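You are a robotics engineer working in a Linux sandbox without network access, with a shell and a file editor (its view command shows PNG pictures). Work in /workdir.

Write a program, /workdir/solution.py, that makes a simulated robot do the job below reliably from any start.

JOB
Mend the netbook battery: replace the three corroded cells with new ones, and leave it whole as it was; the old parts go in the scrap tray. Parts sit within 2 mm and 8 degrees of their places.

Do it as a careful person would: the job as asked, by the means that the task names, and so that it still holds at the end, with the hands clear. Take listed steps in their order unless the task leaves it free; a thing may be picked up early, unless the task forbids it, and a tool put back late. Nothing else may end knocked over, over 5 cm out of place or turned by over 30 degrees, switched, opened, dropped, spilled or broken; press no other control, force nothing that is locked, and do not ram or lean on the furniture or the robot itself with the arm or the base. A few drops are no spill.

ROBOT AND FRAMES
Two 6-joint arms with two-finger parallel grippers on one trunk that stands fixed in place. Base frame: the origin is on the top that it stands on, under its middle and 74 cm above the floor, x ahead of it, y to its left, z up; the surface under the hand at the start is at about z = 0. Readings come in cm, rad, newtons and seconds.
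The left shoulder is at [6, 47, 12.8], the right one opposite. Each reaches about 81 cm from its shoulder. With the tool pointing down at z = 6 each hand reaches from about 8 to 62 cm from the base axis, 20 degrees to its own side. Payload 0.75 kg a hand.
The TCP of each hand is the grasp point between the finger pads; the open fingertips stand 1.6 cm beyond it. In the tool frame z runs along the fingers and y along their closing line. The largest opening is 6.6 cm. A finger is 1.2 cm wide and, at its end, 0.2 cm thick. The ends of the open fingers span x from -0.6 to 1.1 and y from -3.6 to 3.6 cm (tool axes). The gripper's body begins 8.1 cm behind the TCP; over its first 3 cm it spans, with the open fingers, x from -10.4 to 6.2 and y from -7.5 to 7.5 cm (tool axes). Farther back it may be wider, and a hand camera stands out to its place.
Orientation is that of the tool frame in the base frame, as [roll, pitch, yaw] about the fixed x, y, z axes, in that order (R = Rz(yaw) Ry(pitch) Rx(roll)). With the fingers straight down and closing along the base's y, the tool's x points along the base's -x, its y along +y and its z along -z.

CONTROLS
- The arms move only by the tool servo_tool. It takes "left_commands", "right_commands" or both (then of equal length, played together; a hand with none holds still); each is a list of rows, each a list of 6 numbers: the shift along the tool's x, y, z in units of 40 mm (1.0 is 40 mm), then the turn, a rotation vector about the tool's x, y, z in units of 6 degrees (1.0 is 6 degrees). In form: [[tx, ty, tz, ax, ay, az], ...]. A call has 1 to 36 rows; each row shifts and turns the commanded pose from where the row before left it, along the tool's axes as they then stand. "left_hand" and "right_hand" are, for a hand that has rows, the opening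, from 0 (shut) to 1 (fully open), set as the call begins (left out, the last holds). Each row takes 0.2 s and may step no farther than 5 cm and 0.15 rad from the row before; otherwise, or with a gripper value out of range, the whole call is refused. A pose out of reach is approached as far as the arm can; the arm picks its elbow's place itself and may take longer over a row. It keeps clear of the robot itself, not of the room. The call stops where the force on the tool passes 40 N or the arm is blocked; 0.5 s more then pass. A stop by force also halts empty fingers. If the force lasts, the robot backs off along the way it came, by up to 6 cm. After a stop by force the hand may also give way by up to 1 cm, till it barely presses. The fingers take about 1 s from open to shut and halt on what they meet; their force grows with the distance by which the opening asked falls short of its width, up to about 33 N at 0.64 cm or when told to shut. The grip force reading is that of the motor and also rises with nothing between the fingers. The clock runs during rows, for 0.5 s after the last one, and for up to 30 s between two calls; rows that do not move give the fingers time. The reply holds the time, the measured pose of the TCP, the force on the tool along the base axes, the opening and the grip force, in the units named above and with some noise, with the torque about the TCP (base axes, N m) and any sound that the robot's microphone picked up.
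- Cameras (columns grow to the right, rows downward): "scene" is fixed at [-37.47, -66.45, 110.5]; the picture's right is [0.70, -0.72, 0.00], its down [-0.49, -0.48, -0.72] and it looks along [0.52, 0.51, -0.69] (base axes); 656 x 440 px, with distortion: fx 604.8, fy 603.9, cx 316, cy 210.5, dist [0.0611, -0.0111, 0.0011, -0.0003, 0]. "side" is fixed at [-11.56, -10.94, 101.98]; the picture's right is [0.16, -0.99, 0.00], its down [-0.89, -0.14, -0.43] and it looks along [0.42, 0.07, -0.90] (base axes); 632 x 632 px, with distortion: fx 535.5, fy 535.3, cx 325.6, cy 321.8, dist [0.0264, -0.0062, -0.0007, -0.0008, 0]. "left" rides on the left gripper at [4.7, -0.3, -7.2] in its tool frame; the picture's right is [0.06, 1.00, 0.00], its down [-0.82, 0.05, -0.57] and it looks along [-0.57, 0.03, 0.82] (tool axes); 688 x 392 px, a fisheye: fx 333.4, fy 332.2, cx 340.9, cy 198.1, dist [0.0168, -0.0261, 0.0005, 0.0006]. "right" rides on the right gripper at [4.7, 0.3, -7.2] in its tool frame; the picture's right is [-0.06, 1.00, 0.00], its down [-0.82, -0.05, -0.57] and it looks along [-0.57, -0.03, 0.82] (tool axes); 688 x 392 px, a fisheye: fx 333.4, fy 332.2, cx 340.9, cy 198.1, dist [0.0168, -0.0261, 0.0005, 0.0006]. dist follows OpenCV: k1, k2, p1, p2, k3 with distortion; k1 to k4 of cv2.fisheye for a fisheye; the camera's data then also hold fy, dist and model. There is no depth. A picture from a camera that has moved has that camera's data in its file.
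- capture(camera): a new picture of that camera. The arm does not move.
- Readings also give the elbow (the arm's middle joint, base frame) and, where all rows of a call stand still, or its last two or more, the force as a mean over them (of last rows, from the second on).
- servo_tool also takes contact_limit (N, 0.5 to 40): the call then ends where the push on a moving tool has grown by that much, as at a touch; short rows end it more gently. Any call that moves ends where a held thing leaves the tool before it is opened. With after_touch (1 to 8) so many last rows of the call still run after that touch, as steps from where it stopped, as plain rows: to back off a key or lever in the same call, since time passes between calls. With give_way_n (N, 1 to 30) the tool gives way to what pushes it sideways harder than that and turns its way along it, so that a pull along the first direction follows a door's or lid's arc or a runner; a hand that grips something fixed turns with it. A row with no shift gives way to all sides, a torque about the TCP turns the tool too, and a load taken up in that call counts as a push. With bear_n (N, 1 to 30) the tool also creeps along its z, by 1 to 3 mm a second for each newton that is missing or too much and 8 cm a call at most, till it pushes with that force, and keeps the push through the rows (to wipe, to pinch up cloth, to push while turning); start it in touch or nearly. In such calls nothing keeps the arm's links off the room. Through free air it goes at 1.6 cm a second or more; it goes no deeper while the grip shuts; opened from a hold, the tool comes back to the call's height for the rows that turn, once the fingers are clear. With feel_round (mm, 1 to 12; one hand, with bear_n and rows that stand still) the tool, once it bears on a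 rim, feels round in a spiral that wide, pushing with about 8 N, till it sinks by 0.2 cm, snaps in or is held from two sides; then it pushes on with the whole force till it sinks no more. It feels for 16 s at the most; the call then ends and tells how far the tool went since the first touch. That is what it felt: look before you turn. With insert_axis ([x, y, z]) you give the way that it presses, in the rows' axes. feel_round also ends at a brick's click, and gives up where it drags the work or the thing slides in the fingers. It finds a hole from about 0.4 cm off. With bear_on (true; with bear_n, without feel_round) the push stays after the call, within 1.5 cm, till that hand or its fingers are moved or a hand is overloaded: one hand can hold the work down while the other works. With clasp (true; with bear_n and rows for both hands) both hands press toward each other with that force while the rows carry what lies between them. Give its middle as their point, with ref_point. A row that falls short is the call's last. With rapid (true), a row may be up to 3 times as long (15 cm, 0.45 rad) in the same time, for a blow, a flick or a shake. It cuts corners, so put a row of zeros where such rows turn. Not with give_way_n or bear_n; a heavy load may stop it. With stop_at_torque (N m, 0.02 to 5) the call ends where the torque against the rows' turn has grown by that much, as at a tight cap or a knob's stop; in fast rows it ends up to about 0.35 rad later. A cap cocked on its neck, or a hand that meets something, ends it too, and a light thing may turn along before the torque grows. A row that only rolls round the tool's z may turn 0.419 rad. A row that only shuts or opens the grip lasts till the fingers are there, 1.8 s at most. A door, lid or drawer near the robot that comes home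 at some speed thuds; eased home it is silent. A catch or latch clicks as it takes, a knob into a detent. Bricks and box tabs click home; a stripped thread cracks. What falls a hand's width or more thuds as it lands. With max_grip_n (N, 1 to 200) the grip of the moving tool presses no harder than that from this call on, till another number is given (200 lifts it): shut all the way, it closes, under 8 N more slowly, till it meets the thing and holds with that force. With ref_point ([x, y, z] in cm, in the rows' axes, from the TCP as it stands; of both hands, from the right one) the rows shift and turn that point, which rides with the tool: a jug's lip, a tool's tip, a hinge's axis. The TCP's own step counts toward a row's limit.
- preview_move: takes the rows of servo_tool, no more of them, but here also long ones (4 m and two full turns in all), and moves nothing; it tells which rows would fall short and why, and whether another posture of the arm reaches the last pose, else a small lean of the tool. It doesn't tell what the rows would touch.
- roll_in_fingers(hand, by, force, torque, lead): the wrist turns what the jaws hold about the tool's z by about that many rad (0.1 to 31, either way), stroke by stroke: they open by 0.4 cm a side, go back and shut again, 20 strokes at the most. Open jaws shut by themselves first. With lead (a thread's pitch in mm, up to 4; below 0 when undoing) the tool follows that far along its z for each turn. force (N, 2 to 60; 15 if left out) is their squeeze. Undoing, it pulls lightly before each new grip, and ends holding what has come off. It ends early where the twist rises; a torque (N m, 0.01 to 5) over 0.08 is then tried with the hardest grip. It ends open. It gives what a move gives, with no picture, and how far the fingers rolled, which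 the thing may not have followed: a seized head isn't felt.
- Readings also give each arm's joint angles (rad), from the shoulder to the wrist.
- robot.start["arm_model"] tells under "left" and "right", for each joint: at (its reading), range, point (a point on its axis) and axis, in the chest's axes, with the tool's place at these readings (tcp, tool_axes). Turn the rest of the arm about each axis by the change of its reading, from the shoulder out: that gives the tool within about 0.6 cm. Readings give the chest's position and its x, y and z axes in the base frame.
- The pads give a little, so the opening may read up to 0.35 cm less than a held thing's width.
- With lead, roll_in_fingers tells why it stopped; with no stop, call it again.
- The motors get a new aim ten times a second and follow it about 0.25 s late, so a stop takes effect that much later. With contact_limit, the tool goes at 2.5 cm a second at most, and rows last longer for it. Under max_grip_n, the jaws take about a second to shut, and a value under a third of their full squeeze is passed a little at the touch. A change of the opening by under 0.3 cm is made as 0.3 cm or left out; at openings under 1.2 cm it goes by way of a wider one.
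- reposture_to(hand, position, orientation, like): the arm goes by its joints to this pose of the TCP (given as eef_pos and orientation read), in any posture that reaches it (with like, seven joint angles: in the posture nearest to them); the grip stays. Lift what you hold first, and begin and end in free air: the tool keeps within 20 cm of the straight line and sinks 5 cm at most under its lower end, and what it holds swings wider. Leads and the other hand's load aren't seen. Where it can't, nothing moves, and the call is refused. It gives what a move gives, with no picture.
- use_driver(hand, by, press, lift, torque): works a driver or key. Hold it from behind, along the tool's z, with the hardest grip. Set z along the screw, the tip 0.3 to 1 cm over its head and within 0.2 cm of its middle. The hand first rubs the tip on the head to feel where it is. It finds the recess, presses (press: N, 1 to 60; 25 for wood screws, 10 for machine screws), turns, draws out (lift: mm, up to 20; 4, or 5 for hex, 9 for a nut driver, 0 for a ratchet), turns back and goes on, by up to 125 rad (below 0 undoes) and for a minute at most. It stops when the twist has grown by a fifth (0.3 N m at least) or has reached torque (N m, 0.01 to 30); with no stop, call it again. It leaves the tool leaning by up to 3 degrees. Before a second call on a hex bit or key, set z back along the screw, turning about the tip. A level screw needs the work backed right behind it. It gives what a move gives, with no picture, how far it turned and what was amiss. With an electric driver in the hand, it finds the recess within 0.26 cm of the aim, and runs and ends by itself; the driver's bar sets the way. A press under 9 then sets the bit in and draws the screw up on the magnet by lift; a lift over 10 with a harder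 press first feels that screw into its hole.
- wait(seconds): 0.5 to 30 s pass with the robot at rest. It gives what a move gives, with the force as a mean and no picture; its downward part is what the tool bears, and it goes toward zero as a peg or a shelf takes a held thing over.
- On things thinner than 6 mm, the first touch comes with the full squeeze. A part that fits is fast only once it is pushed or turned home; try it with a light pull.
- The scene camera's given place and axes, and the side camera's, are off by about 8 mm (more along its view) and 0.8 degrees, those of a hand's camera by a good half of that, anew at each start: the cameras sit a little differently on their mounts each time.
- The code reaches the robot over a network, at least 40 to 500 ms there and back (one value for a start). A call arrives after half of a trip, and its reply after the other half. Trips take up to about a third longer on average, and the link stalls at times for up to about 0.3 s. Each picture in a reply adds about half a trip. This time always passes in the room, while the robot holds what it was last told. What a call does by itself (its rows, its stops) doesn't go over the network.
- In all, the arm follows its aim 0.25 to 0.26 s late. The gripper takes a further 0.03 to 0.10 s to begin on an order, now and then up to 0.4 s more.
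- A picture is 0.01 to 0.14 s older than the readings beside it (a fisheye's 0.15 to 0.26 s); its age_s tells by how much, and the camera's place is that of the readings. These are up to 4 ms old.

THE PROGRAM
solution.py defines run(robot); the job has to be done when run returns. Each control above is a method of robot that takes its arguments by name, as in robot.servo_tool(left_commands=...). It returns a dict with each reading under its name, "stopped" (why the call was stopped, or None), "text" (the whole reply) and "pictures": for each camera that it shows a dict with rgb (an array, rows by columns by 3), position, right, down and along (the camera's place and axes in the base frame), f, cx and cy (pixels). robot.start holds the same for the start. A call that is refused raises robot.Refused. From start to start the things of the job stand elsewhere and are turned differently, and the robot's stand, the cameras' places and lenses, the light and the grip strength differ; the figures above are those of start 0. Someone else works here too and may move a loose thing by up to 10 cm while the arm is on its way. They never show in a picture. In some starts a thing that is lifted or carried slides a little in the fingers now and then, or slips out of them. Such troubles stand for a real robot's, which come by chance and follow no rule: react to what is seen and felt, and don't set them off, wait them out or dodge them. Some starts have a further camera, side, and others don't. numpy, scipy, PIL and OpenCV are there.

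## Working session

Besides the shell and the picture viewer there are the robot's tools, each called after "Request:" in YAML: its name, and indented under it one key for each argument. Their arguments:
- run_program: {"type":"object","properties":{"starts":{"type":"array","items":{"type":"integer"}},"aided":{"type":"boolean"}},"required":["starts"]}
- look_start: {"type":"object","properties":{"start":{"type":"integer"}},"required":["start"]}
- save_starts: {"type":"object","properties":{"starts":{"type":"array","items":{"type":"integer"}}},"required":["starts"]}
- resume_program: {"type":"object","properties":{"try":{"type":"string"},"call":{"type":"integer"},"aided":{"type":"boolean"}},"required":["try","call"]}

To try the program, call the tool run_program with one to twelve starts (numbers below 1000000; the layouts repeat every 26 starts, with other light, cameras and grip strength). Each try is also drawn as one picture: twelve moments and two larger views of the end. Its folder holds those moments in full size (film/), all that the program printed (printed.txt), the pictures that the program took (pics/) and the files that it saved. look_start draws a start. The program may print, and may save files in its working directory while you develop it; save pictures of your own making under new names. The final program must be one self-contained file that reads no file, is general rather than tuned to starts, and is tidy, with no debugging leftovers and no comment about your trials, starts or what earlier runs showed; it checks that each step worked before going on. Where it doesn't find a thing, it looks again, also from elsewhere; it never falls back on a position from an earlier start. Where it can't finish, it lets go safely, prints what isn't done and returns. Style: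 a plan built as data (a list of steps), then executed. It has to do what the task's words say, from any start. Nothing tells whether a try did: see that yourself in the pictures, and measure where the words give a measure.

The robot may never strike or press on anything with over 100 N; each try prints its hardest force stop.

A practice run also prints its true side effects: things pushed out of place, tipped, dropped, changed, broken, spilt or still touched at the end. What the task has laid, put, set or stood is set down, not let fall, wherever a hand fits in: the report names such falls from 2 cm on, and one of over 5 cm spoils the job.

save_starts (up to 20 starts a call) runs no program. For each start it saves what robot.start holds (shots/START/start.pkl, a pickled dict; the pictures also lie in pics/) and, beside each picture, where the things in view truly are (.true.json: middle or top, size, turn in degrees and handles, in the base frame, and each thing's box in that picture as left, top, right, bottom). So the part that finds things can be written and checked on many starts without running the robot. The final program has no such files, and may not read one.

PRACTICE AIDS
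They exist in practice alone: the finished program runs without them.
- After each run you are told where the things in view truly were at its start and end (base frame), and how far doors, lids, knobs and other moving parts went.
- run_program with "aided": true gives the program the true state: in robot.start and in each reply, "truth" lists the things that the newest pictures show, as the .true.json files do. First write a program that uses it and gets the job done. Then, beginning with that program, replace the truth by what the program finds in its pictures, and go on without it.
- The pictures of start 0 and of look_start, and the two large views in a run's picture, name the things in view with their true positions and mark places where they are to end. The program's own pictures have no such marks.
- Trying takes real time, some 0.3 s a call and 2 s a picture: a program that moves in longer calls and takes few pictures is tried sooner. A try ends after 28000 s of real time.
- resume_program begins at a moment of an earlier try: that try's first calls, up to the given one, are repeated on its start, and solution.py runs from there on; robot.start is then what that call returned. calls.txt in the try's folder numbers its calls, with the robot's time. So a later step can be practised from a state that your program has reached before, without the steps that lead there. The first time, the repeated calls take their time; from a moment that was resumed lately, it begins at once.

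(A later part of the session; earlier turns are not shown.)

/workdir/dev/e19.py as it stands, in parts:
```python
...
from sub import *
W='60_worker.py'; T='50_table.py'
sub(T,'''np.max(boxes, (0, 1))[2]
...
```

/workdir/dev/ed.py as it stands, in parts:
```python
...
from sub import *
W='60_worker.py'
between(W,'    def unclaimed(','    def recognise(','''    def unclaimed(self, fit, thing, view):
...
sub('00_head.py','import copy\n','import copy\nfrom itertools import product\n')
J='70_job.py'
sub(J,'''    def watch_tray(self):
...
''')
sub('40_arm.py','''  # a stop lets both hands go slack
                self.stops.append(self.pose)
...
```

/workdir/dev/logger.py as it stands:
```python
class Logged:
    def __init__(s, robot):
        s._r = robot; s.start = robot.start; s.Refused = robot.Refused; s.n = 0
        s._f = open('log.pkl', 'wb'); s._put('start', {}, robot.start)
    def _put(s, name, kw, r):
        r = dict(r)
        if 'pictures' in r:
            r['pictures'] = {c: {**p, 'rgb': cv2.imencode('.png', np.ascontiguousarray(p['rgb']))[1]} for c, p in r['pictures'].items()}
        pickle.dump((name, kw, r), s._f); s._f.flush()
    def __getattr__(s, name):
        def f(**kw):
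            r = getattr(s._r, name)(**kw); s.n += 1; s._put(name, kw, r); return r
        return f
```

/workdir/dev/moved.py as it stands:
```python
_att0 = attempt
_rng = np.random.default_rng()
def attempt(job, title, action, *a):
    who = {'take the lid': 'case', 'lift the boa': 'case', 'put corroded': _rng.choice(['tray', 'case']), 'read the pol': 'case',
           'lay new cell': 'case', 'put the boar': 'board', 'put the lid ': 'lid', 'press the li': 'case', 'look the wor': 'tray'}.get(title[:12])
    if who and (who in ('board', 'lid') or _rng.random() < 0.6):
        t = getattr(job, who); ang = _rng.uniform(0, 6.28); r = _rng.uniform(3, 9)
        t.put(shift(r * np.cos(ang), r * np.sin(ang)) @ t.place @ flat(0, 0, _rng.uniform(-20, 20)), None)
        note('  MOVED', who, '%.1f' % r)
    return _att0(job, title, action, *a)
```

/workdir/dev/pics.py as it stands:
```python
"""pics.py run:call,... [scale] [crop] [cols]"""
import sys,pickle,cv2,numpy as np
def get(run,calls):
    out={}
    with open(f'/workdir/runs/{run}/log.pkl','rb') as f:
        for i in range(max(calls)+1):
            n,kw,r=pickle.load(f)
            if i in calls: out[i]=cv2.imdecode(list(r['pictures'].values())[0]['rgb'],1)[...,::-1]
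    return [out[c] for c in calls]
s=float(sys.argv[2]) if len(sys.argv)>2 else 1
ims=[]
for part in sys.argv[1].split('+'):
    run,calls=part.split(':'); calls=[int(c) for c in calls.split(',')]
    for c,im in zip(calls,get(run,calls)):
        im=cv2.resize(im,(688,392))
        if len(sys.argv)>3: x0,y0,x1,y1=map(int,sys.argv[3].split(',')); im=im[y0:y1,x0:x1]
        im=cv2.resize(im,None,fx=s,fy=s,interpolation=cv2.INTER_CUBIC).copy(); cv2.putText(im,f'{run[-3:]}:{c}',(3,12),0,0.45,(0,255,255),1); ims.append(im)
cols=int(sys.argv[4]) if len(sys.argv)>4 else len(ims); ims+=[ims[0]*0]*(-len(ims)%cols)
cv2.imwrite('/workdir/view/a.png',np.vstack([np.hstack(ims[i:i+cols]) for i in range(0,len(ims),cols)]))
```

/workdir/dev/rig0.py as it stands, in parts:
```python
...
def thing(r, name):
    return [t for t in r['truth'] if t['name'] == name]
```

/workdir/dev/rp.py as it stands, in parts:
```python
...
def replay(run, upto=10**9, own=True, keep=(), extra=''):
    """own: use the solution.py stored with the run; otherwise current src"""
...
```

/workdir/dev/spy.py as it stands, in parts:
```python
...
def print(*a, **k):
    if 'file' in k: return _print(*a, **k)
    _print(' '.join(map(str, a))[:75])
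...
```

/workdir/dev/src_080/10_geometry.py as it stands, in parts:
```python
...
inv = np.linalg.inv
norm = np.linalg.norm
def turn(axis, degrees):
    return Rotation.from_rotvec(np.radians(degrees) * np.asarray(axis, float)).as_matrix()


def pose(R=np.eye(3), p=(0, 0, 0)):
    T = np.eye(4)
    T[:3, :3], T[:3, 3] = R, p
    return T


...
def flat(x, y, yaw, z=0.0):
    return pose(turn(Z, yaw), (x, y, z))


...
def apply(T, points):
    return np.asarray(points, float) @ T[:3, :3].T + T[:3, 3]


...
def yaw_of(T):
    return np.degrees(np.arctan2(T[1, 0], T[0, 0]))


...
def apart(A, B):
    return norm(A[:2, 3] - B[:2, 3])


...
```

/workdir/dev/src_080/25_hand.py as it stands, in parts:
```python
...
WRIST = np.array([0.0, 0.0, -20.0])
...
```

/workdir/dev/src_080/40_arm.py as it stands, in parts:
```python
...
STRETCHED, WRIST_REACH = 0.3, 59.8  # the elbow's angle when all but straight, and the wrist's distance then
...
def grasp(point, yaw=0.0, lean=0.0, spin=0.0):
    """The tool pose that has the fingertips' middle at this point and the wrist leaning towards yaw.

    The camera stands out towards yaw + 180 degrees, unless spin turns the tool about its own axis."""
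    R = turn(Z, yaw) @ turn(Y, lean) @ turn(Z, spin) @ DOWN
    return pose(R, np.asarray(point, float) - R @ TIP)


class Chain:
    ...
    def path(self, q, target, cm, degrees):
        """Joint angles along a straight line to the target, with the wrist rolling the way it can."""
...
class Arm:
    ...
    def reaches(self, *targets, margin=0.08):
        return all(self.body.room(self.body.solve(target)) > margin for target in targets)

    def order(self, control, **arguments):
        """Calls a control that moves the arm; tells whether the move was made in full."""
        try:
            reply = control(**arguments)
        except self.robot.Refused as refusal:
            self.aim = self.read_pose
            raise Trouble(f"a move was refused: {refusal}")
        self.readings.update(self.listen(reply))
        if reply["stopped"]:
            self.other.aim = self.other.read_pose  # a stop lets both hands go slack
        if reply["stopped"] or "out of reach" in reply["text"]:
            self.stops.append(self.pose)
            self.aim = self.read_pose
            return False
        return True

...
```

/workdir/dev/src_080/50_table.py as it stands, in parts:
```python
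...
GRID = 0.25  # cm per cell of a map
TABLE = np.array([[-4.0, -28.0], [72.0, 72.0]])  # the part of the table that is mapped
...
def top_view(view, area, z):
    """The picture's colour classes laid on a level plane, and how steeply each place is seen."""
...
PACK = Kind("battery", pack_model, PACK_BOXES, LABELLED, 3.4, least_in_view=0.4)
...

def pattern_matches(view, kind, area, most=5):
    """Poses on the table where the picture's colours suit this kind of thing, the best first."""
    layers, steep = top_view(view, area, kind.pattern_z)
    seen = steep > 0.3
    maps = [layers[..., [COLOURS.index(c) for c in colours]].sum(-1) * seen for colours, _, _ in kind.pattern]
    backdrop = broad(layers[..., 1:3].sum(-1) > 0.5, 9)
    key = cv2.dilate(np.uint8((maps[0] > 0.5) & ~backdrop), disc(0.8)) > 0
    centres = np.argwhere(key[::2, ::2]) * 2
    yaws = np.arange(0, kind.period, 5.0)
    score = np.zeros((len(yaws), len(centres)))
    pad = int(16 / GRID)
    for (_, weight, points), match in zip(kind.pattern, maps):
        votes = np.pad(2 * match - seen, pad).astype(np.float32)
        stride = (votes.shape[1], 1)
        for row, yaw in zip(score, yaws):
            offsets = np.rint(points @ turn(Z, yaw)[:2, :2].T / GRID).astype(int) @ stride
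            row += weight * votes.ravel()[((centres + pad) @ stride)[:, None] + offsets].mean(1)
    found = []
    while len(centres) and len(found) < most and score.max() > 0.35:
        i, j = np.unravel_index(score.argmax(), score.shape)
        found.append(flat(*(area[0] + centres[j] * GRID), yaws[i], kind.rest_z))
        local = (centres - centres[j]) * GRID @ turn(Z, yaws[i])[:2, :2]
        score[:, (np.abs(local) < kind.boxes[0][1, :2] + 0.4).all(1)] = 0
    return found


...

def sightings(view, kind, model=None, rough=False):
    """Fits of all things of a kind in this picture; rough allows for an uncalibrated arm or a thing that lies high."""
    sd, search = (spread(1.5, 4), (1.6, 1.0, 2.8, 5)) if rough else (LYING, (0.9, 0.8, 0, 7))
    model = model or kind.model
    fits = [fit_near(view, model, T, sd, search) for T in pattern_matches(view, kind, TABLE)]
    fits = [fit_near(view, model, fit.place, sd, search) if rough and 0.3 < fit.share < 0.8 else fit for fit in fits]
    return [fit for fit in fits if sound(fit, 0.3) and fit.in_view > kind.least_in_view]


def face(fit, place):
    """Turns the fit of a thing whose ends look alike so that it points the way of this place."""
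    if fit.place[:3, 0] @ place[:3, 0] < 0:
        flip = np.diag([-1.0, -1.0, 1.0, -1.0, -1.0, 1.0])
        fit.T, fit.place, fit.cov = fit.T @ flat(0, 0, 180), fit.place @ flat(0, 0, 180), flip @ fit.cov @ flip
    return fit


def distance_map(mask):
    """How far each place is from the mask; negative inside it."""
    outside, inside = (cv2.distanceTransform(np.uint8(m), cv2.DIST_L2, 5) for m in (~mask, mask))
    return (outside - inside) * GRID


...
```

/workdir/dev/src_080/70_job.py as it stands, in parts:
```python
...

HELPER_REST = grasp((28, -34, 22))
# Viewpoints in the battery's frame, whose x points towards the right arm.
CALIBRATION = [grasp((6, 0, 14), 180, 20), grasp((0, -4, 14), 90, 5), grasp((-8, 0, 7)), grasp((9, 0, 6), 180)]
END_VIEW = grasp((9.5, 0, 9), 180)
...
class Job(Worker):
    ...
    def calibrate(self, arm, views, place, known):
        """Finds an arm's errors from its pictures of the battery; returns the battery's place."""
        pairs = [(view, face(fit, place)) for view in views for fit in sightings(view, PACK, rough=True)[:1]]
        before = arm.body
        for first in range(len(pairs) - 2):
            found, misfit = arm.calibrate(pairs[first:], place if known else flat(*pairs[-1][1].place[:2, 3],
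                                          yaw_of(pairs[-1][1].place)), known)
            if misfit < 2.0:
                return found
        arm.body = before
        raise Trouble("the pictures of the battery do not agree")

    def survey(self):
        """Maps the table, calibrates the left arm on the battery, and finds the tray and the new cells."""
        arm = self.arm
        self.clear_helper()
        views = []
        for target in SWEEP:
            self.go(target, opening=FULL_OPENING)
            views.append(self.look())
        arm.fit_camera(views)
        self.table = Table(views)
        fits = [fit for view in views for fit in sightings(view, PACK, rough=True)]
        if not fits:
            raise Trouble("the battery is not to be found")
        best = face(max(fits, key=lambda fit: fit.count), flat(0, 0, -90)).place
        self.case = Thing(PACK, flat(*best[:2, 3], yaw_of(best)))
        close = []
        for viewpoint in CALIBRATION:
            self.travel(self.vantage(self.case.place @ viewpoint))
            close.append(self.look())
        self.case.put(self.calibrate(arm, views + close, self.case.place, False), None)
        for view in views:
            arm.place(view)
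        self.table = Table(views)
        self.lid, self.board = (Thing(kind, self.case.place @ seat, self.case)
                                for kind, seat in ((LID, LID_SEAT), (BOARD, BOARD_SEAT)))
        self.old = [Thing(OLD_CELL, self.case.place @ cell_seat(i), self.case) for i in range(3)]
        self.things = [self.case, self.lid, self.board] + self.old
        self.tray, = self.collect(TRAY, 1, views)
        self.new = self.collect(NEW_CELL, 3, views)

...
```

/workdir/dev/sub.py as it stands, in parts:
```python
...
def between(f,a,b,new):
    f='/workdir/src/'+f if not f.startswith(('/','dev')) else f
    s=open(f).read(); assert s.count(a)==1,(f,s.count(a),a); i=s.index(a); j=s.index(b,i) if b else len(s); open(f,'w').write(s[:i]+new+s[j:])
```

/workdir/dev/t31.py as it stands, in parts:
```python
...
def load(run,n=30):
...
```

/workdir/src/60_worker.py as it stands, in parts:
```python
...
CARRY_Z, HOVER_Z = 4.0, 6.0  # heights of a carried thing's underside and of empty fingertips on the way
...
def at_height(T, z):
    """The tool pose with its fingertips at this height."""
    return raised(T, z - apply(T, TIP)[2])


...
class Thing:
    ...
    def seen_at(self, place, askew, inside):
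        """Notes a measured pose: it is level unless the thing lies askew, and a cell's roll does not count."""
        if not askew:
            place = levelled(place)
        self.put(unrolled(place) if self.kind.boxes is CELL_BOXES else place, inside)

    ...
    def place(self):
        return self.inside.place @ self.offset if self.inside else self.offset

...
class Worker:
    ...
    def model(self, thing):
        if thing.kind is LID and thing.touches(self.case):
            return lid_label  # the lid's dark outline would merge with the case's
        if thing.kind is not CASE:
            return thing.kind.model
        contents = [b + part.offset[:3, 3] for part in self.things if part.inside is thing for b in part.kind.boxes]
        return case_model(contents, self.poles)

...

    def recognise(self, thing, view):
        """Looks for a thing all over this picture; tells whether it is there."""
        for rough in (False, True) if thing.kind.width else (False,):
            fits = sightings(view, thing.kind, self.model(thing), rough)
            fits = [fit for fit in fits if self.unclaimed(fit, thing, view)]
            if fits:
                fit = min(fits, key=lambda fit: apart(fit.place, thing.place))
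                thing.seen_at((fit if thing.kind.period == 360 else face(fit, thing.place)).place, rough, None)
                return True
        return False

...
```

```bash
cd /workdir; for d in runs/087_*; do echo == $d; grep -E "MOVED|recognise|TROUBLE|STOP" $d/notes.txt | sed -E 's/ \(.*//; s/ \[.*//' | awk '{$1=""; printf "%s;", $0}' | sed 's/recognise //g'; echo; done
```

```text
== runs/087_start352
 MOVED case 6.5; case True; STOP left stopped in row 7; TROUBLE the corroded cell slipped out of the fingers; corroded cell True; MOVED case 5.6; case True; MOVED board 6.1; board True; MOVED lid 5.4; lid True;
== runs/087_start354
 MOVED case 8.4; case False; case True; MOVED case 7.3; case True; MOVED case 6.2; case True; MOVED case 6.7; case False; case False; case False; case False; case False; case False; case False; case False; case False; case True; MOVED case 3.2; case False; case True; MOVED case 4.3; case False; case False; case False; case False; case False; case False; case False; case True; MOVED board 6.8; board True; MOVED lid 6.2; lid True; MOVED tray 6.8; scrap tray True;
== runs/087_start357
 MOVED case 5.8; battery True; MOVED case 5.1; case True; MOVED case 4.9; case True; MOVED case 4.9; case True; MOVED case 3.3; case False; case False; case False; case False; case False; case False; case False; case False; case False; case False; TROUBLE the case is not to be found; case False; case False; case False; case False; case False; case False; case False; case False; case False; case False; TROUBLE the case is not to be found; case False; case False; case False; case False; case False; case False; case False; case False; case False; case False; TROUBLE the case is not to be found; case False; case False; case False; case False; case False; case False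; case False; case False; case False; case False; TROUBLE the case is not to be found; case False; case False; case False; case False; case False; case False; case False; case False; case False; case False; TROUBLE the case is not to be found; case False; case False; case False; case False; case False; case False; case False; case False; case False; case False; TROUBLE the case is not to be found;
== runs/087_start359
 MOVED case 3.1; battery True; MOVED case 4.1; case False; case True; MOVED tray 3.4; scrap tray True; MOVED case 8.7; case True; MOVED case 6.0; case False; case False; case False; case False; case False; case False; case False; case False; case False; case False; TROUBLE the case is not to be found; case False; case False; case False; case False; case False; case False; case False; case False; case False; case False; TROUBLE the case is not to be found; case False; case False; case False; case False; case False; case False; case False; case False; case False; case False; TROUBLE the case is not to be found; case False; case False; case False; case False; case False; case False; case False; case False; case False; case False; TROUBLE the case is not to be found; case False; case False; case False; case False; case False; case False; case False; case False; case False; case False; TROUBLE the case is not to be found; case False; case False; case False; case False; case False; case False; case False; case False; case False; case False; TROUBLE the case is not to be found;
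```

```bash
cd /workdir; grep -E "STEP put corr|lower|unseen|TROUBLE|recognise|refit scrap|refit corr" runs/087_start352/notes.txt | sed -n 1,32p | cut -c1-120; grep -E "recognise case False" runs/087_start357/notes.txt | head -4 | cut -c1-60;  grep -E "recognise case False" runs/087_start359/notes.txt | head -4 | cut -c1-60; cat dev/rp.py
```

```text
[65]   lower True (28.00 17.00 0.00 y-90.8 p0.0) [ 0.24  0.01 -0.07  0.98]
[86]   lower True (22.00 17.00 0.00 y-90.0 p0.0) [0.03 0.24 0.01 0.14]
[89] STEP put corroded cell 1 in the scrap tray t 145
[106]   refit scrap tray FAIL (41.15 -10.65 -0.00 y103.6 p0.0) sh 0.98 iv 0.40 n 63 sd [0.5  0.01 0.04] d [-0.   -0.1  -
[106]   refit scrap tray OK (41.24 -10.63 -0.14 y103.8 p0.0) sh 0.98 iv 0.40 n 63 sd [0.04 0.01 0.03] d [-0.   -0.1  -0.
[110]   lower True (38.21 -10.86 1.16 y-76.2 p0.0) [0.09 0.33 0.18 1.23]
[114]   refit scrap tray OK (41.21 -10.72 -0.04 y103.7 p0.0) sh 1.00 iv 1.00 n 160 sd [0.02 0.01 0.04] d [-0.08  0.05 -0
[114]   unseen -0.01
[114] STEP put corroded cell 2 in the scrap tray t 179
[132]   refit scrap tray OK (41.24 -10.65 -0.16 y103.8 p0.0) sh 0.95 iv 0.44 n 68 sd [0.02 0.01 0.03] d [ 0.06 -0.05 -0.
[137]   lower True (42.46 -9.32 1.14 y-86.2 p0.0) [0.02 0.19 0.15 0.72]
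[141]   refit scrap tray OK (41.13 -10.72 -0.06 y103.8 p0.0) sh 1.00 iv 1.00 n 160 sd [0.02 0.01 0.04] d [-0.04  0.13 -0
[141]   unseen 0.02
[141] STEP put corroded cell 3 in the scrap tray t 216
[145]   recognise case True (34.88 16.64 -0.03 y-89.6 p0.0)
[159] TROUBLE the corroded cell slipped out of the fingers ['scrap:1708', 'take:1413', '_spy_lift:1989', 'lift:1392', 'r
[163]   refit scrap tray OK (41.18 -10.72 -0.06 y103.8 p0.0) sh 1.00 iv 1.00 n 160 sd [0.02 0.01 0.04] d [-0.02 -0.05 -0
[163]   unseen 0.01
[165]   recognise corroded cell True (34.80 23.77 0.92 y-89.1 p0.0)
[165] STEP put corroded cell 3 in the scrap tray t 248
[167]   refit corroded cell OK (34.82 23.75 1.00 y-89.1 p0.0) sh 0.71 iv 1.00 n 81 sd [0.02 0.01 0.07] d [ 0.02  0.02  0
[169]   refit corroded cell OK (34.83 23.75 1.05 y-88.9 p0.0) sh 0.69 iv 1.00 n 77 sd [0.02 0.01 0.05] d [-0.    0.01  0
[179]   refit scrap tray FAIL (41.18 -10.72 -0.06 y103.8 p0.0) sh 1.00 iv 0.38 n 60 sd [0.03 0.5  0.04] d [ 0.15 -0.   -
[179]   refit scrap tray OK (41.17 -10.70 -0.11 y103.6 p0.0) sh 0.89 iv 0.39 n 55 sd [0.02 0.09 0.03] d [ 0.02  0.01 -0.
[183]   lower True (40.33 -9.36 2.80 y13.6 p0.0) [0.13 0.37 0.26 0.41]
[188]   refit scrap tray OK (41.17 -10.72 -0.04 y103.8 p0.0) sh 1.00 iv 1.00 n 160 sd [0.02 0.01 0.04] d [-0.02  0.   -0
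[188]   unseen 0.52
[218]   lower True (34.88 9.91 1.19 y-89.0 p0.0) [0.01 0.07 0.18 0.38]
[252]   lower True (34.81 16.75 1.22 y-88.9 p0.0) [0.02 0.11 0.12 0.23]
[260]   recognise case True (34.62 16.62 -0.05 y-88.6 p0.0)
[294]   lower True (34.60 23.57 1.28 y-88.5 p0.0) [0.03 0.11 0.16 0.58]
[304]   recognise board True (22.12 16.88 -0.00 y-89.7 p0.0)
[187]   recognise case False (28.09 28.28 0.12 y-71.0 p0.0)
[189]   recognise case False (28.09 28.28 0.12 y-71.0 p0.0)
[191]   recognise case False (28.09 28.28 0.12 y-71.0 p0.0)
[193]   recognise case False (28.09 28.28 0.12 y-71.0 p0.0)
[76]   recognise case False (34.15 20.69 0.00 y-83.7 p0.0)
[196]   recognise case False (28.09 12.57 0.09 y-92.0 p0.0)
[198]   recognise case False (28.09 12.57 0.09 y-92.0 p0.0)
[200]   recognise case False (28.09 12.57 0.09 y-92.0 p0.0)
"""Offline replay of a logged run with the current src: from rp import *; replay('015_start0'); show([...])"""
import sys, glob, os; sys.path.insert(0,'/workdir/dev')
from tools import load
from lib import draw as _d, grid, save
import lib
class End(Exception): pass
class Fake:
    class Refused(Exception): pass
    def __init__(s, L, upto, keep): s.keep=keep; s.L=L; s.n=0; s.start=L[0][2]; s.upto=upto
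    def __getattr__(s, name):
        def f(**kw):
            if s.n+1>=len(s.L) or s.n>=s.upto: raise End('log ends')
            n,k,r=s.L[s.n+1]
            if n!=name: raise End(f'diverged at {s.n+1}: {name} vs {n}')
            s.n+=1; return r
        return f
def replay(run, upto=10**9, own=True, keep=(), extra=''):
    """own: use the solution.py stored with the run; otherwise current src"""
    G={}; L=load('/workdir/runs/'+run)
    src=open(f'/workdir/runs/{run}/solution.py').read() if own else ''.join(open(f).read() for f in sorted(glob.glob('/workdir/src/*.py'))+['/workdir/dev/logger.py','/workdir/dev/spy.py'])
    exec(compile(src+extra,'sol','exec'),G)
    try: G['run'](Fake(L,upto,keep),False)
    except End as e: print(e)
    G['L']=L
    return G
def show(G, calls, name='view/a.png', s=1.0, cols=2, crop=None, last=9):
    ims=[]
    for c in calls:
        F=[f for f in G['FITS'] if f[0]==c][-last:]
        import cv2
        im=lib.draw(F[-1][1] if len(F)==1 else F[0][1],[],s,crop=None)
        for _,v,model,f in F:
            im2=lib.draw(v,[(f.T,model)],s); base=lib.draw(v,[],s); m=(im2!=base).any(-1); im[m]=im2[m]
        if crop: im=im[int(crop[1]*s):int(crop[3]*s),int(crop[0]*s):int(crop[2]*s)].copy()
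        cv2.putText(im,str(c)+' '+' '.join('%.2f'%f[3].share for f in F),(4,14),0,0.5,(255,255,0),1); ims.append(im)
    save(name,grid(ims,min(cols,len(ims))))
if __name__=='__main__':
    calls=[int(a) for a in sys.argv[2].split(',')]
    G=replay(sys.argv[1],max(calls),keep=calls); s=float(sys.argv[3]) if len(sys.argv)>3 else 1.0
    crop=[int(a) for a in sys.argv[4].split(',')] if len(sys.argv)>4 else None
    show(G,calls,s=s,crop=crop,cols=int(sys.argv[5]) if len(sys.argv)>5 else 2)
```

```bash
cd /workdir; python3 - <<'E'
import glob,re,numpy as np
n=0
for d in sorted(glob.glob('runs/0[5-8]*')):
    try: L=open(d+'/notes.txt').read().splitlines()
    except: continue
    step='';tray=None;z=[]
    for l in L:
        if 'STEP' in l: step=l
        m=re.search(r'refit scrap tray OK \(([-\d.]+) ([-\d.]+) ([-\d.]+)',l)
        if m: tray=[float(x) for x in m.groups()]
        m=re.search(r'lower True \(([-\d.]+) ([-\d.]+) ([-\d.]+)',l)
        if m and 'corroded' in step and tray and np.hypot(float(m[1])-tray[0],float(m[2])-tray[1])<6: z.append(round(float(m[3])-tray[2],2))
    if len(z)>=3: n+=1
    if z and max(z)>1.45: print(d[5:],z,tray[:2], round(np.hypot(tray[0]-6,tray[1]-47),1))
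print(n)
E
python3 dev/pics.py 087_start352:141,188+087_start357:187,189+087_start359:196,198 0.62 0,0,688,392 3
```

```text
053_start230 [1.3, 1.3, 1.83] [24.34, -7.9] 57.9
053_start231 [1.3, 1.3, 2.12] [39.87, -7.8] 64.4
053_start233 [1.3, 1.3, 2.31] [34.89, -11.0] 64.8
055_start239 [1.3, 1.3, 1.8] [30.5, -9.06] 61.2
056_start229 [1.52, 1.3, 2.65] [34.68, -11.14] 64.8
056_start239 [1.3, 1.3, 1.94] [30.36, -7.3] 59.5
057_start243 [1.3, 1.3, 1.97] [30.51, -8.29] 60.5
057_start244 [1.3, 1.31, 2.7] [41.47, -9.53] 66.7
057_start246 [1.3, 1.3, 1.95] [32.66, -7.98] 61.1
057_start248 [1.3, 1.3, 2.32] [41.35, -10.35] 67.4
057_start251 [1.3, 1.3, 1.75] [33.86, -0.09] 54.7
060_start254 [1.43, 1.68, 1.63] [40.75, -9.59] 66.4
060_start257 [1.3, 1.3, 2.76] [40.0, -7.99] 64.7
060_start259 [1.3, 1.46, 2.49] [34.92, -10.9] 64.7
063_start266 [1.3, 1.3, 1.91] [21.27, 4.44] 45.2
063_start268 [1.3, 1.3, 1.57] [38.37, -5.4] 61.6
063_start270 [1.3, 1.3, 2.65] [41.56, -9.41] 66.7
063_start271 [1.3, 1.3, 1.89] [31.02, -7.96] 60.4
063_start272 [1.31, 1.3, 2.12] [32.64, -7.97] 61.1
071_start274 [1.3, 1.37, 2.34] [41.3, -10.53] 67.5
071_start279 [1.3, 1.3, 1.6] [20.92, 2.41] 47.0
071_start280 [1.3, 1.44, 2.45] [40.99, -9.65] 66.6
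071_start281 [1.3, 1.3, 1.53] [34.32, -10.8] 64.4
071_start283 [1.3, 1.3, 2.85] [40.08, -8.05] 64.7
073_start285 [1.3, 1.35, 2.78] [35.21, -11.27] 65.2
073_start291 [1.3, 1.3, 2.22] [30.24, -7.3] 59.5
073_start294 [1.45, 1.3, 1.96] [37.91, -5.43] 61.4
073_start296 [1.3, 1.35, 2.55] [41.33, -9.5] 66.6
074_start297 [1.3, 1.3, 1.84] [31.1, -7.96] 60.4
074_start299 [1.3, 1.3, 1.63] [22.08, -6.26] 55.6
074_start300 [1.3, 1.43, 2.61] [41.34, -10.16] 67.2
074_start302 [1.3, 1.3, 1.47] [28.75, -10.83] 62.1
074_start303 [1.3, 1.3, 1.81] [33.88, 0.02] 54.6
074_start305 [1.31, 1.49, 1.3] [20.89, 2.41] 47.0
074_start306 [1.3, 1.64, 1.6] [40.77, -9.64] 66.5
074_start307 [1.3, 1.3, 1.46] [34.41, -11.09] 64.7
075_start100012 [1.3, 1.3, 2.04] [28.89, -10.8] 62.2
075_start300034 [1.3, 1.58, 1.57] [40.71, -9.53] 66.3
075_start900090 [1.3, 1.3, 1.87] [24.29, -8.12] 58.1
075_start999112 [1.35, 2.31] [41.72, -9.76] 67.1
076_start311 [1.3, 1.3, 2.68] [34.79, -10.85] 64.6
076_start340 [1.3, 1.3, 1.83] [21.8, -6.16] 55.5
076_start351 [1.3, 1.3, 1.51] [22.19, -6.21] 55.6
076_start999112 [1.3, 1.3, 2.25] [41.6, -9.66] 66.9
080_start352 [1.4, 1.3, 2.13] [41.36, -10.63] 67.6
080_start358 [1.3, 1.67, 1.65] [40.85, -9.56] 66.4
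080_start361 [1.33, 1.36, 2.2] [39.88, -7.86] 64.5
080_start362 [1.3, 1.3, 1.75] [34.45, -10.33] 64.0
080_start363 [1.33, 1.36, 2.65] [34.89, -11.07] 64.9
087_start352 [1.3, 1.3, 2.91] [41.18, -10.72] 67.6
136
```

View /workdir/view/a.png

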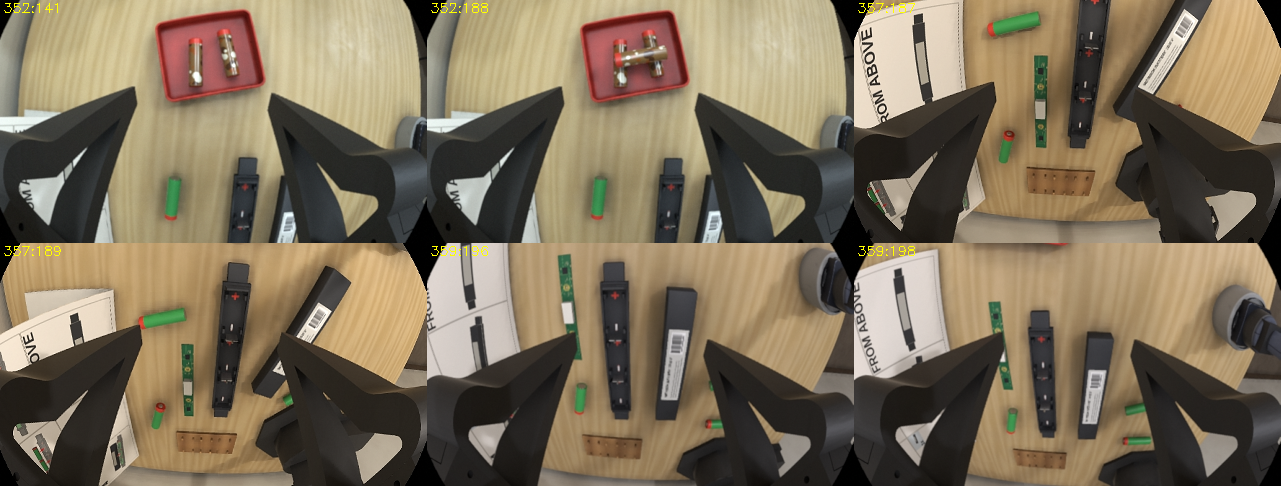

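```bash
cd /workdir; cat > dev/t60.py <<'E'
import sys; sys.path.insert(0,'/workdir/dev')
from rp import *
import numpy as np
np.set_printoptions(precision=2,suppress=True)
G=replay('087_start352',179); j=G['_job']; globals().update({k:G[k] for k in 'inv apply yaw_of slope_of WRIST norm at_height HOVER_Z WRIST_REACH pose turn X Z flat'.split()})
print('hold',j.hold, 'tray',j.tray.place[:3,3],yaw_of(j.tray.place))
for c in j.old: print(c.inside is j.tray, c.offset[:3,3], yaw_of(c.offset))
for yaw in (0,180,90,270):
  for roll in (0,-15,15,-30,30,-45,45):
    out=[]
    for y in (-3.5,-2,0,1,2,3.5):
        for x in (0,):
            goal=j.tray.place@pose(turn(Z,yaw)@turn(X,roll),(x,y,2.4)); T=goal@inv(j.hold); A=at_height(T,HOVER_Z)
            out.append('%.1f%s'%(norm(apply(A,WRIST)-j.arm.body.shoulder),'+' if j.arm.reaches(T,A,margin=0.05) else '-'))
    print(yaw,roll,*out)
E
python3 dev/t60.py 2>&1 | tail -38
```

```text
diverged at 74: capture vs servo_tool
hold [[ 0.94 -0.    0.35 -9.01]
 [-0.   -1.   -0.    0.01]
 [ 0.35  0.   -0.94 -1.58]
 [ 0.    0.    0.    1.  ]] tray [ 41.15 -10.65  -0.  ] 103.56500802172981
False [6.9  0.   1.18] -2.1769336259336363e-17
False [0.   0.   1.18] -2.1769336259336363e-17
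False [-6.9   0.    1.18] -2.1769336259336363e-17
0 0 68.2- 67.7- 67.0- 66.7- 66.4- 66.0-
0 -15 66.4- 65.9- 65.4- 65.2- 65.0- 64.7-
0 15 70.1- 69.5- 68.7- 68.3- 68.0- 67.5-
0 -30 64.8- 64.5- 64.1- 64.0- 63.8- 63.6-
0 30 72.0- 71.3- 70.4- 70.0- 69.5- 68.9-
0 -45 63.6- 63.3- 63.1- 63.0- 63.0- 62.9-
0 45 73.7- 72.9- 72.0- 71.5- 71.0- 70.3-
180 0 71.6- 71.2- 70.5- 70.3- 70.0- 69.6-
180 -15 73.5- 72.9- 72.1- 71.8- 71.5- 71.0-
180 15 69.9- 69.5- 69.1- 68.8- 68.6- 68.4-
180 -30 75.3- 74.6- 73.8- 73.3- 72.9- 72.4-
180 30 68.4- 68.1- 67.8- 67.7- 67.5- 67.4-
180 -45 76.9- 76.2- 75.2- 74.8- 74.3- 73.7-
180 45 67.3- 67.1- 66.9- 66.8- 66.7- 66.6-
90 0 69.3- 68.8- 68.2- 67.9- 67.7- 67.3-
90 -15 74.1- 73.6- 73.1- 72.8- 72.6- 72.3-
90 15 64.3- 63.7- 63.1- 62.8- 62.6- 62.2-
90 -30 78.4- 78.0- 77.5- 77.3- 77.0- 76.7-
90 30 59.4+ 58.8+ 58.2+ 57.8+ 57.5+ 57.1+
90 -45 82.1- 81.7- 81.2- 81.0- 80.8- 80.5-
90 45 55.1+ 54.5+ 53.7+ 53.4+ 53.1+ 52.6+
270 0 70.6- 70.1- 69.4- 69.1- 68.8- 68.3-
270 -15 65.7- 65.1- 64.4- 64.0- 63.7- 63.2-
270 15 75.3- 74.8- 74.2- 73.9- 73.6- 73.2-
270 -30 60.9- 60.3+ 59.5+ 59.2+ 58.8+ 58.3+
270 30 79.6- 79.1- 78.5- 78.3- 78.0- 77.6-
270 -45 56.7+ 56.1+ 55.2+ 54.8+ 54.4+ 53.9+
270 45 83.2- 82.8- 82.2- 81.9- 81.7- 81.3-
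```

```bash
cd /workdir; cat > dev/t60.py <<'E'
import sys; sys.path.insert(0,'/workdir/dev')
from rp import *
import numpy as np
from scipy.spatial.transform import Rotation as Ro
np.set_printoptions(precision=2,suppress=True)
L=load('/workdir/runs/087_start352')
for c in (100,109,128,136,172,175,178,182):
    n,k,r=L[c]
    while 'left_orientation' not in r: c-=1; n,k,r=L[c]
    R=Ro.from_euler('xyz',r['left_orientation']).as_matrix()
    print(c,np.array(r['left_eef_pos']),'z',R[:,2],'x',R[:,0], np.array(r['left_joint angles']))
E
python3 dev/t60.py 2>&1 | tail; awk -F'[][]' '$2>=165 && $2<=183' runs/087_start352/notes.txt | cut -c1-150
```

```text
100 [35.48 11.49  1.78] z [ 0.03 -0.33 -0.95] x [-0.09 -0.94  0.32] [0.79 0.38 0.   1.82 0.33 0.7  2.05]
109 [39.09 -9.75  2.5 ] z [ 0.36 -0.26 -0.89] x [ 0.08 -0.95  0.31] [ 1.11  0.96  0.    0.77 -0.25  1.01  2.91]
128 [35.34 18.5   5.38] z [ 0.02 -0.33 -0.94] x [-0.08 -0.94  0.33] [0.65 0.19 0.   1.98 0.36 0.78 1.91]
136 [43.28 -7.96  2.22] z [ 0.32 -0.29 -0.9 ] x [-0.08 -0.96  0.28] [ 1.01  0.99  0.    0.72 -0.14  1.    2.6 ]
172 [35.58 25.02  2.53] z [ 0.04  0.02 -1.  ] x [-0.05 -1.   -0.02] [ 0.66  0.23  0.    1.99 -0.05  0.9   2.21]
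175 [35.38 25.21  5.51] z [ 0.03  0.02 -1.  ] x [-0.05 -1.   -0.02] [ 0.65  0.17  0.    1.96 -0.03  1.    2.2 ]
178 [41.91 -7.11  5.45] z [ 0.17 -0.44 -0.88] x [-0.98 -0.2  -0.09] [0.95 0.83 0.   0.92 0.15 0.91 1.06]
182 [40.04 -8.46  3.47] z [ 0.2  -0.68 -0.71] x [0.98 0.19 0.1 ] [ 0.95  0.74  0.    1.29  0.6   0.41 -2.5 ]
[165]   recognise corroded cell True (34.80 23.77 0.92 y-89.1 p0.0)
[165] STEP put corroded cell 3 in the scrap tray t 248
[167]   refit corroded cell OK (34.82 23.75 1.00 y-89.1 p0.0) sh 0.71 iv 1.00 n 81 sd [0.02 0.01 0.07] d [ 0.02  0.02  0.1  -0.    0.06  0.05]
[168]    settle l z 2.40 [-0.03  0.08  0.09 -0.08]
[169]   refit corroded cell OK (34.83 23.75 1.05 y-88.9 p0.0) sh 0.69 iv 1.00 n 77 sd [0.02 0.01 0.05] d [-0.    0.01  0.05  0.    0.06  0.16]
[170]    settle l z 2.25 [-0.03  0.04 -0.06 -0.03]
[172]    grip (2.05,) 2.05
[174]    grip (0,) 1.68
[176]   hold corroded cell w 1.68 sh 0.83 iv 0.74 n 66 sd [0.03 0.01 0.04] d [ 0.14  0.01  0.23  0.   -1.9   0.12]
[179]   hold corroded cell w 1.68 sh 0.97 iv 0.73 n 74 sd [0.02 0.01 0.04] d [-0.05  0.01 -0.27 -0.    1.02 -0.05]
[179]   refit scrap tray FAIL (41.18 -10.72 -0.06 y103.8 p0.0) sh 1.00 iv 0.38 n 60 sd [0.03 0.5  0.04] d [ 0.15 -0.   -0.02 -0.31 -0.01  1.13]
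[179]   refit scrap tray OK (41.17 -10.70 -0.11 y103.6 p0.0) sh 0.89 iv 0.39 n 55 sd [0.02 0.09 0.03] d [ 0.02  0.01 -0.06  0.03  0.   -0.19]
[181]    settle l z 4.58 [ 0.08  0.03  0.04 -0.08]
[183]   hold corroded cell w 1.68 sh 0.85 iv 0.74 n 68 sd [0.02 0.01 0.04] d [-0.01 -0.02  0.   -0.    0.36 -0.06]
[183]   lower True (40.33 -9.36 2.80 y13.6 p0.0) [0.13 0.37 0.26 0.41]
```

```bash
cd /workdir; grep -n "face(\|sightings(\|pattern_matches(" src/*.py dev/spy.py; python3 - <<'E'
import sys
sys.path.insert(0,'/workdir/dev'); from sub import *
sub('50_table.py','''def pattern_matches(view, kind, area, most=5):
    """Poses on the table where the picture's colours suit this kind of thing, the best first."""
    layers, steep = top_view(view, area, kind.pattern_z)''','''def pattern_matches(view, kind, heading, most=5):
    """Poses on the table where the picture's colours suit this kind of thing, the best first.

    A thing whose ends look alike is taken to point within a quarter turn of the heading."""
    layers, steep = top_view(view, TABLE, kind.pattern_z)''')
sub('50_table.py','''    yaws = np.arange(0, kind.period, 5.0)
''','''    yaws = heading + np.arange(-kind.period / 2, kind.period / 2, 5.0)
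''')
sub('50_table.py','''flat(*(area[0] + centres[j] * GRID), yaws[i], kind.rest_z)''','''flat(*(TABLE[0] + centres[j] * GRID), yaws[i], kind.rest_z)''')
sub('50_table.py','''def sightings(view, kind, model=None, rough=False):''','''def sightings(view, kind, heading=90.0, model=None, rough=False):''')
sub('50_table.py','''pattern_matches(view, kind, TABLE)]''','''pattern_matches(view, kind, heading)]''')
between('50_table.py','def face(fit, place):','def distance_map(mask):','')
sub('60_worker.py','''sightings(view, thing.kind, self.model(thing), rough)''','''sightings(view, thing.kind, yaw_of(thing.place), self.model(thing), rough)''')
sub('60_worker.py','''                fit = min(fits, key=lambda fit: apart(fit.place, thing.place))
                thing.seen_at((fit if thing.kind.period == 360 else face(fit, thing.place)).place, rough, None)
''','''                thing.seen_at(min(fits, key=lambda fit: apart(fit.place, thing.place)).place, rough, None)
''')
sub('70_job.py','''[(view, face(fit, place)) for view in views for fit in sightings(view, PACK, rough=True)[:1]]''','''[(view, fit) for view in views for fit in sightings(view, PACK, yaw_of(place), rough=True)[:1]]''')
sub('70_job.py','''sightings(view, PACK, rough=True)]
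        if not fits''','''sightings(view, PACK, TO_THE_RIGHT, rough=True)]
        if not fits''')
sub('70_job.py','''face(max(fits, key=lambda fit: fit.count), flat(0, 0, -90)).place''','''max(fits, key=lambda fit: fit.count).place''')
sub('70_job.py','''HELPER_REST = grasp((28, -34, 22))
''','''HELPER_REST = grasp((28, -34, 22))
TO_THE_RIGHT = -90.0
''')
sub('40_arm.py','''            self.stops.append(self.pose)
            self.aim = self.read_pose
            return False''','''            if "left the tool" not in reply["text"]:  # a slip tells of no obstacle
                self.stops.append(self.pose)
            self.aim = self.read_pose
            return False''')
E
grep -n -B3 -A6 "^def distance_map" src/50_table.py; grep -n "face(" src/*.py dev/spy.py; awk 'length>120' src/*.py; python3 - <<'E'
import sys; sys.path.insert(0,'/workdir/dev')
from tools import load
L=load('/workdir/runs/087_start352')
for i in range(155,161):
    if L[i][2].get('stopped'): print(L[i][2]['stopped'],'|||',L[i][2]['text'][:200])
E
```

```text
src/50_table.py:98:def pattern_matches(view, kind, area, most=5):
src/50_table.py:138:def sightings(view, kind, model=None, rough=False):
src/50_table.py:142:    fits = [fit_near(view, model, T, sd, search) for T in pattern_matches(view, kind, TABLE)]
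src/50_table.py:147:def face(fit, place):
src/60_worker.py:227:            fits = sightings(view, thing.kind, self.model(thing), rough)
src/60_worker.py:231:                thing.seen_at((fit if thing.kind.period == 360 else face(fit, thing.place)).place, rough, None)
src/70_job.py:40:        pairs = [(view, face(fit, place)) for view in views for fit in sightings(view, PACK, rough=True)[:1]]
src/70_job.py:60:        fits = [fit for view in views for fit in sightings(view, PACK, rough=True)]
src/70_job.py:63:        best = face(max(fits, key=lambda fit: fit.count), flat(0, 0, -90)).place
src/70_job.py:83:        for fit in sorted((fit for view in views for fit in sightings(view, kind)),
146-    return [fit for fit in fits if sound(fit, 0.3) and fit.in_view > kind.least_in_view]
147-
148-
149:def distance_map(mask):
150-    """How far each place is from the mask; negative inside it."""
151-    outside, inside = (cv2.distanceTransform(np.uint8(m), cv2.DIST_L2, 5) for m in (~mask, mask))
152-    return (outside - inside) * GRID
153-
154-
155-def map_values(values, points):
stopped in row 7 (left hand): the held thing left the tool; the commanded pose is now the measured one ||| clock: 238.6
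left_eef_pos: [35.01, 25.5, 5.24]
left_orientation: [-3.084, -0.326, -1.642]
left_contact_force: [1.8, -0.6, 2.1]
left_mean force: [0.43, -0.79, -7.67]
left_wrist_torque: [0.01, 0.31, -0.
```

```bash
cd /workdir; python3 - <<'E'
import sys
sys.path.insert(0,'/workdir/dev'); from sub import *
sub('40_arm.py','''if "left the tool" not in reply["text"]:''','''if "left the tool" not in str(reply["stopped"]):''')
E
sed -i 's/default_rng()/default_rng(5)/; s/_rng.random() < 0.6/_rng.random() < 0.85/' dev/moved.py; dev/mk.sh; (echo; cat dev/moved.py) >> solution.py
```

```text
(no output)
```

Request:
run_program:
  starts: [357,359,354,363]

```text
start 357: the program ran to its end; ended at 613 s after 403 calls; force stops 0; side effects: none; picture: runs/088_start357/film.png
truly, at the start (base frame, cm): green cell middle [37.3, 42.1, 0.9], turned -106.0 degrees; green cell middle [11.5, 34.3, 0.9], turned -135.0 degrees; green cell middle [34.9, 22.1, 0.9], turned 14.0 degrees; battery lid middle [25.6, 28.0, 2.2], turned -90.0 degrees; scrap tray top [21.4, 2.7, 0.4], turned -59.0 degrees; battery case middle [25.6, 28.0, 1.4], turned -90.0 degrees; battery leaflet middle [52.9, 38.2, 13.3], turned -94.0 degrees; cell rest middle [27.6, 51.5, 0.7], turned -90.0 degrees; scrap tray middle [21.4, 2.7, 1.2], turned -59.0 degrees
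truly, at the end (base frame, cm): green cell middle [25.2, 27.2, 1.2], turned -89.0 degrees; green cell middle [25.1, 34.1, 1.1], turned -89.0 degrees; green cell middle [25.3, 20.3, 1.2], turned -89.0 degrees; battery lid middle [25.2, 27.2, 2.2], turned -89.0 degrees; corroded cell middle [21.3, 2.5, 1.3], turned 131.0 degrees; corroded cell middle [24.2, 4.1, 1.3], turned 121.0 degrees; corroded cell middle [19.1, 1.0, 1.3], turned 121.0 degrees; scrap tray top [21.4, 2.8, 0.4], turned -59.0 degrees; battery case middle [25.2, 27.2, 1.4], turned -89.0 degrees; battery leaflet middle [52.9, 38.2, 13.3], turned -94.0 degrees; cell rest middle [27.6, 51.5, 0.7], turned -90.0 degrees; scrap tray middle [21.4, 2.8, 1.2], turned -59.0 degrees
The battery is mended.

start 359: the program ran to its end; ended at 639 s after 389 calls; force stops 0; side effects: none; picture: runs/088_start359/film.png
truly, at the start (base frame, cm): green cell middle [10.7, 31.2, 0.9], turned 0.0 degrees; green cell middle [12.9, 20.6, 0.9], turned -161.0 degrees; green cell middle [37.7, 26.2, 0.9], turned 78.0 degrees; battery lid middle [30.6, 18.0, 2.2], turned -90.0 degrees; scrap tray top [33.9, -11.3, 0.4], turned -96.0 degrees; cell rest middle [32.6, 41.5, 0.7], turned -90.0 degrees; scrap tray middle [33.9, -11.3, 1.2], turned -96.0 degrees; battery case middle [30.6, 18.0, 1.4], turned -90.0 degrees
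truly, at the end (base frame, cm): green cell middle [30.4, 25.0, 1.1], turned -88.0 degrees; green cell middle [30.6, 18.2, 1.2], turned -88.0 degrees; green cell middle [30.9, 11.2, 1.2], turned -88.0 degrees; battery lid middle [30.7, 18.1, 2.2], turned -88.0 degrees; corroded cell middle [34.1, -10.9, 1.3], turned -96.0 degrees; corroded cell middle [37.6, -11.9, 1.3], turned -97.0 degrees; corroded cell middle [30.3, -11.0, 1.3], turned -97.0 degrees; scrap tray top [34.2, -11.3, 0.4], turned -97.0 degrees; battery case middle [30.7, 18.1, 1.4], turned -88.0 degrees; cell rest middle [32.6, 41.5, 0.7], turned -90.0 degrees; scrap tray middle [34.2, -11.3, 1.2], turned -97.0 degrees; battery leaflet middle [57.0, 14.4, 13.3], turned -92.0 degrees
The battery is mended.

start 354: the program ran to its end; ended at 552 s after 411 calls; force stops 0; side effects: none; picture: runs/088_start354/film.png
truly, at the start (base frame, cm): green cell middle [33.4, 24.2, 0.9], turned 54.0 degrees; green cell middle [4.5, 27.1, 0.9], turned -2.0 degrees; green cell middle [40.5, 44.1, 0.9], turned -45.0 degrees; battery lid middle [25.6, 18.0, 2.2], turned -90.0 degrees; scrap tray top [28.0, -10.9, 0.4], turned -116.0 degrees; scrap tray middle [28.0, -10.9, 1.2], turned -116.0 degrees; cell rest middle [27.6, 41.5, 0.7], turned -90.0 degrees; battery case middle [25.6, 18.0, 1.4], turned -90.0 degrees; battery leaflet middle [56.5, 18.0, 13.3], turned -90.0 degrees
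truly, at the end (base frame, cm): green cell middle [25.7, 11.1, 1.2], turned -90.0 degrees; green cell middle [25.7, 25.0, 1.2], turned -90.0 degrees; green cell middle [25.8, 18.0, 1.2], turned -90.0 degrees; battery lid middle [25.7, 18.0, 2.2], turned -90.0 degrees; corroded cell middle [31.7, -12.5, 1.3], turned -115.0 degrees; corroded cell middle [28.1, -10.6, 1.3], turned -116.0 degrees; corroded cell middle [25.4, -9.9, 1.3], turned -116.0 degrees; scrap tray top [28.1, -10.9, 0.4], turned -116.0 degrees; cell rest middle [27.6, 41.5, 0.7], turned -90.0 degrees; battery case middle [25.7, 18.0, 1.4], turned -90.0 degrees; scrap tray middle [28.1, -10.9, 1.2], turned -116.0 degrees; battery leaflet middle [56.5, 18.0, 13.3], turned -90.0 degrees
The battery is mended.

start 363: the program ran to its end; ended at 768 s after 432 calls; force stops 0; side effects: none; picture: runs/088_start363/film.png
truly, at the start (base frame, cm): green cell middle [14.2, 33.2, 0.9], turned 59.0 degrees; green cell middle [39.2, 19.0, 0.9], turned -114.0 degrees; green cell middle [39.4, 31.7, 0.9], turned 1.0 degrees; battery lid middle [30.6, 18.0, 2.2], turned -90.0 degrees; scrap tray top [35.4, -11.0, 0.4], turned -130.0 degrees; cell rest middle [32.6, 41.5, 0.7], turned -90.0 degrees; battery case middle [30.6, 18.0, 1.4], turned -90.0 degrees; scrap tray middle [35.4, -11.0, 1.2], turned -130.0 degrees; battery leaflet middle [56.4, 21.1, 13.3], turned -87.0 degrees
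truly, at the end (base frame, cm): green cell middle [30.5, 24.8, 1.2], turned -90.0 degrees; green cell middle [30.5, 11.1, 1.2], turned -90.0 degrees; green cell middle [30.4, 17.9, 1.2], turned -90.0 degrees; battery lid middle [30.5, 17.9, 2.2], turned -90.0 degrees; corroded cell middle [34.3, -12.6, 1.3], turned -40.0 degrees; corroded cell middle [32.6, -14.2, 1.3], turned -40.0 degrees; corroded cell middle [36.4, -9.6, 1.3], turned -39.0 degrees; scrap tray top [35.4, -11.0, 0.4], turned -130.0 degrees; cell rest middle [32.6, 41.5, 0.7], turned -90.0 degrees; battery case middle [30.5, 17.9, 1.4], turned -90.0 degrees; scrap tray middle [35.4, -11.0, 1.2], turned -130.0 degrees; battery leaflet middle [56.4, 21.1, 13.3], turned -87.0 degrees
The battery is mended.
```

```bash
cd /workdir; for d in runs/088_*; do echo == $d; grep -E "MOVED|recognise|TROUBLE|STOP" $d/notes.txt | sed -E 's/ \(.*//; s/ \[.*//' | awk '{$1=""; printf "%s;", $0}' | sed 's/recognise //g; s/case False;/-/g' | cut -c1-700; echo; done
```

```text
== runs/088_start354
 MOVED case 4.7; battery True; MOVED case 3.3; - case True; MOVED tray 5.6; scrap tray True; MOVED tray 6.0; scrap tray True; MOVED case 4.6; case True; MOVED case 4.4; case True; MOVED case 6.0; case True; MOVED case 7.8; case True; MOVED board 5.7; board True; MOVED lid 4.9; lid True; MOVED case 3.1; battery True; MOVED tray 5.2; scrap tray True;

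== runs/088_start357
 MOVED case 4.7; battery True; MOVED case 3.3; case True; MOVED tray 5.6; scrap tray False; scrap tray True; MOVED tray 6.0; scrap tray False; scrap tray True; MOVED case 4.6; case True; MOVED case 4.4; case True; MOVED case 6.0; case True; MOVED case 7.8; case True; MOVED board 5.7; board True; MOVED lid 4.9; lid True; MOVED case 3.1; battery True; MOVED tray 5.2; scrap tray True;

== runs/088_start359
 MOVED case 4.7; battery True; MOVED case 3.3; case True; MOVED tray 5.6; scrap tray True; MOVED tray 6.0; scrap tray True; MOVED case 4.6; case True; MOVED case 4.4; case True; MOVED case 6.0; case True; MOVED case 7.8; case True; MOVED board 5.7; board True; MOVED lid 4.9; lid True; MOVED case 3.1; battery True; MOVED tray 5.2; scrap tray True;

== runs/088_start363
 MOVED case 4.7; battery True; MOVED case 3.3; case True; MOVED tray 5.6; scrap tray True; MOVED tray 6.0; scrap tray True; MOVED case 4.6; case True; MOVED case 4.4; case True; MOVED case 6.0; case True; MOVED case 7.8; case True; MOVED board 5.7; board False; board False; board True; MOVED lid 4.9; lid True; MOVED case 3.1; battery True; MOVED tray 5.2; scrap tray True;
```

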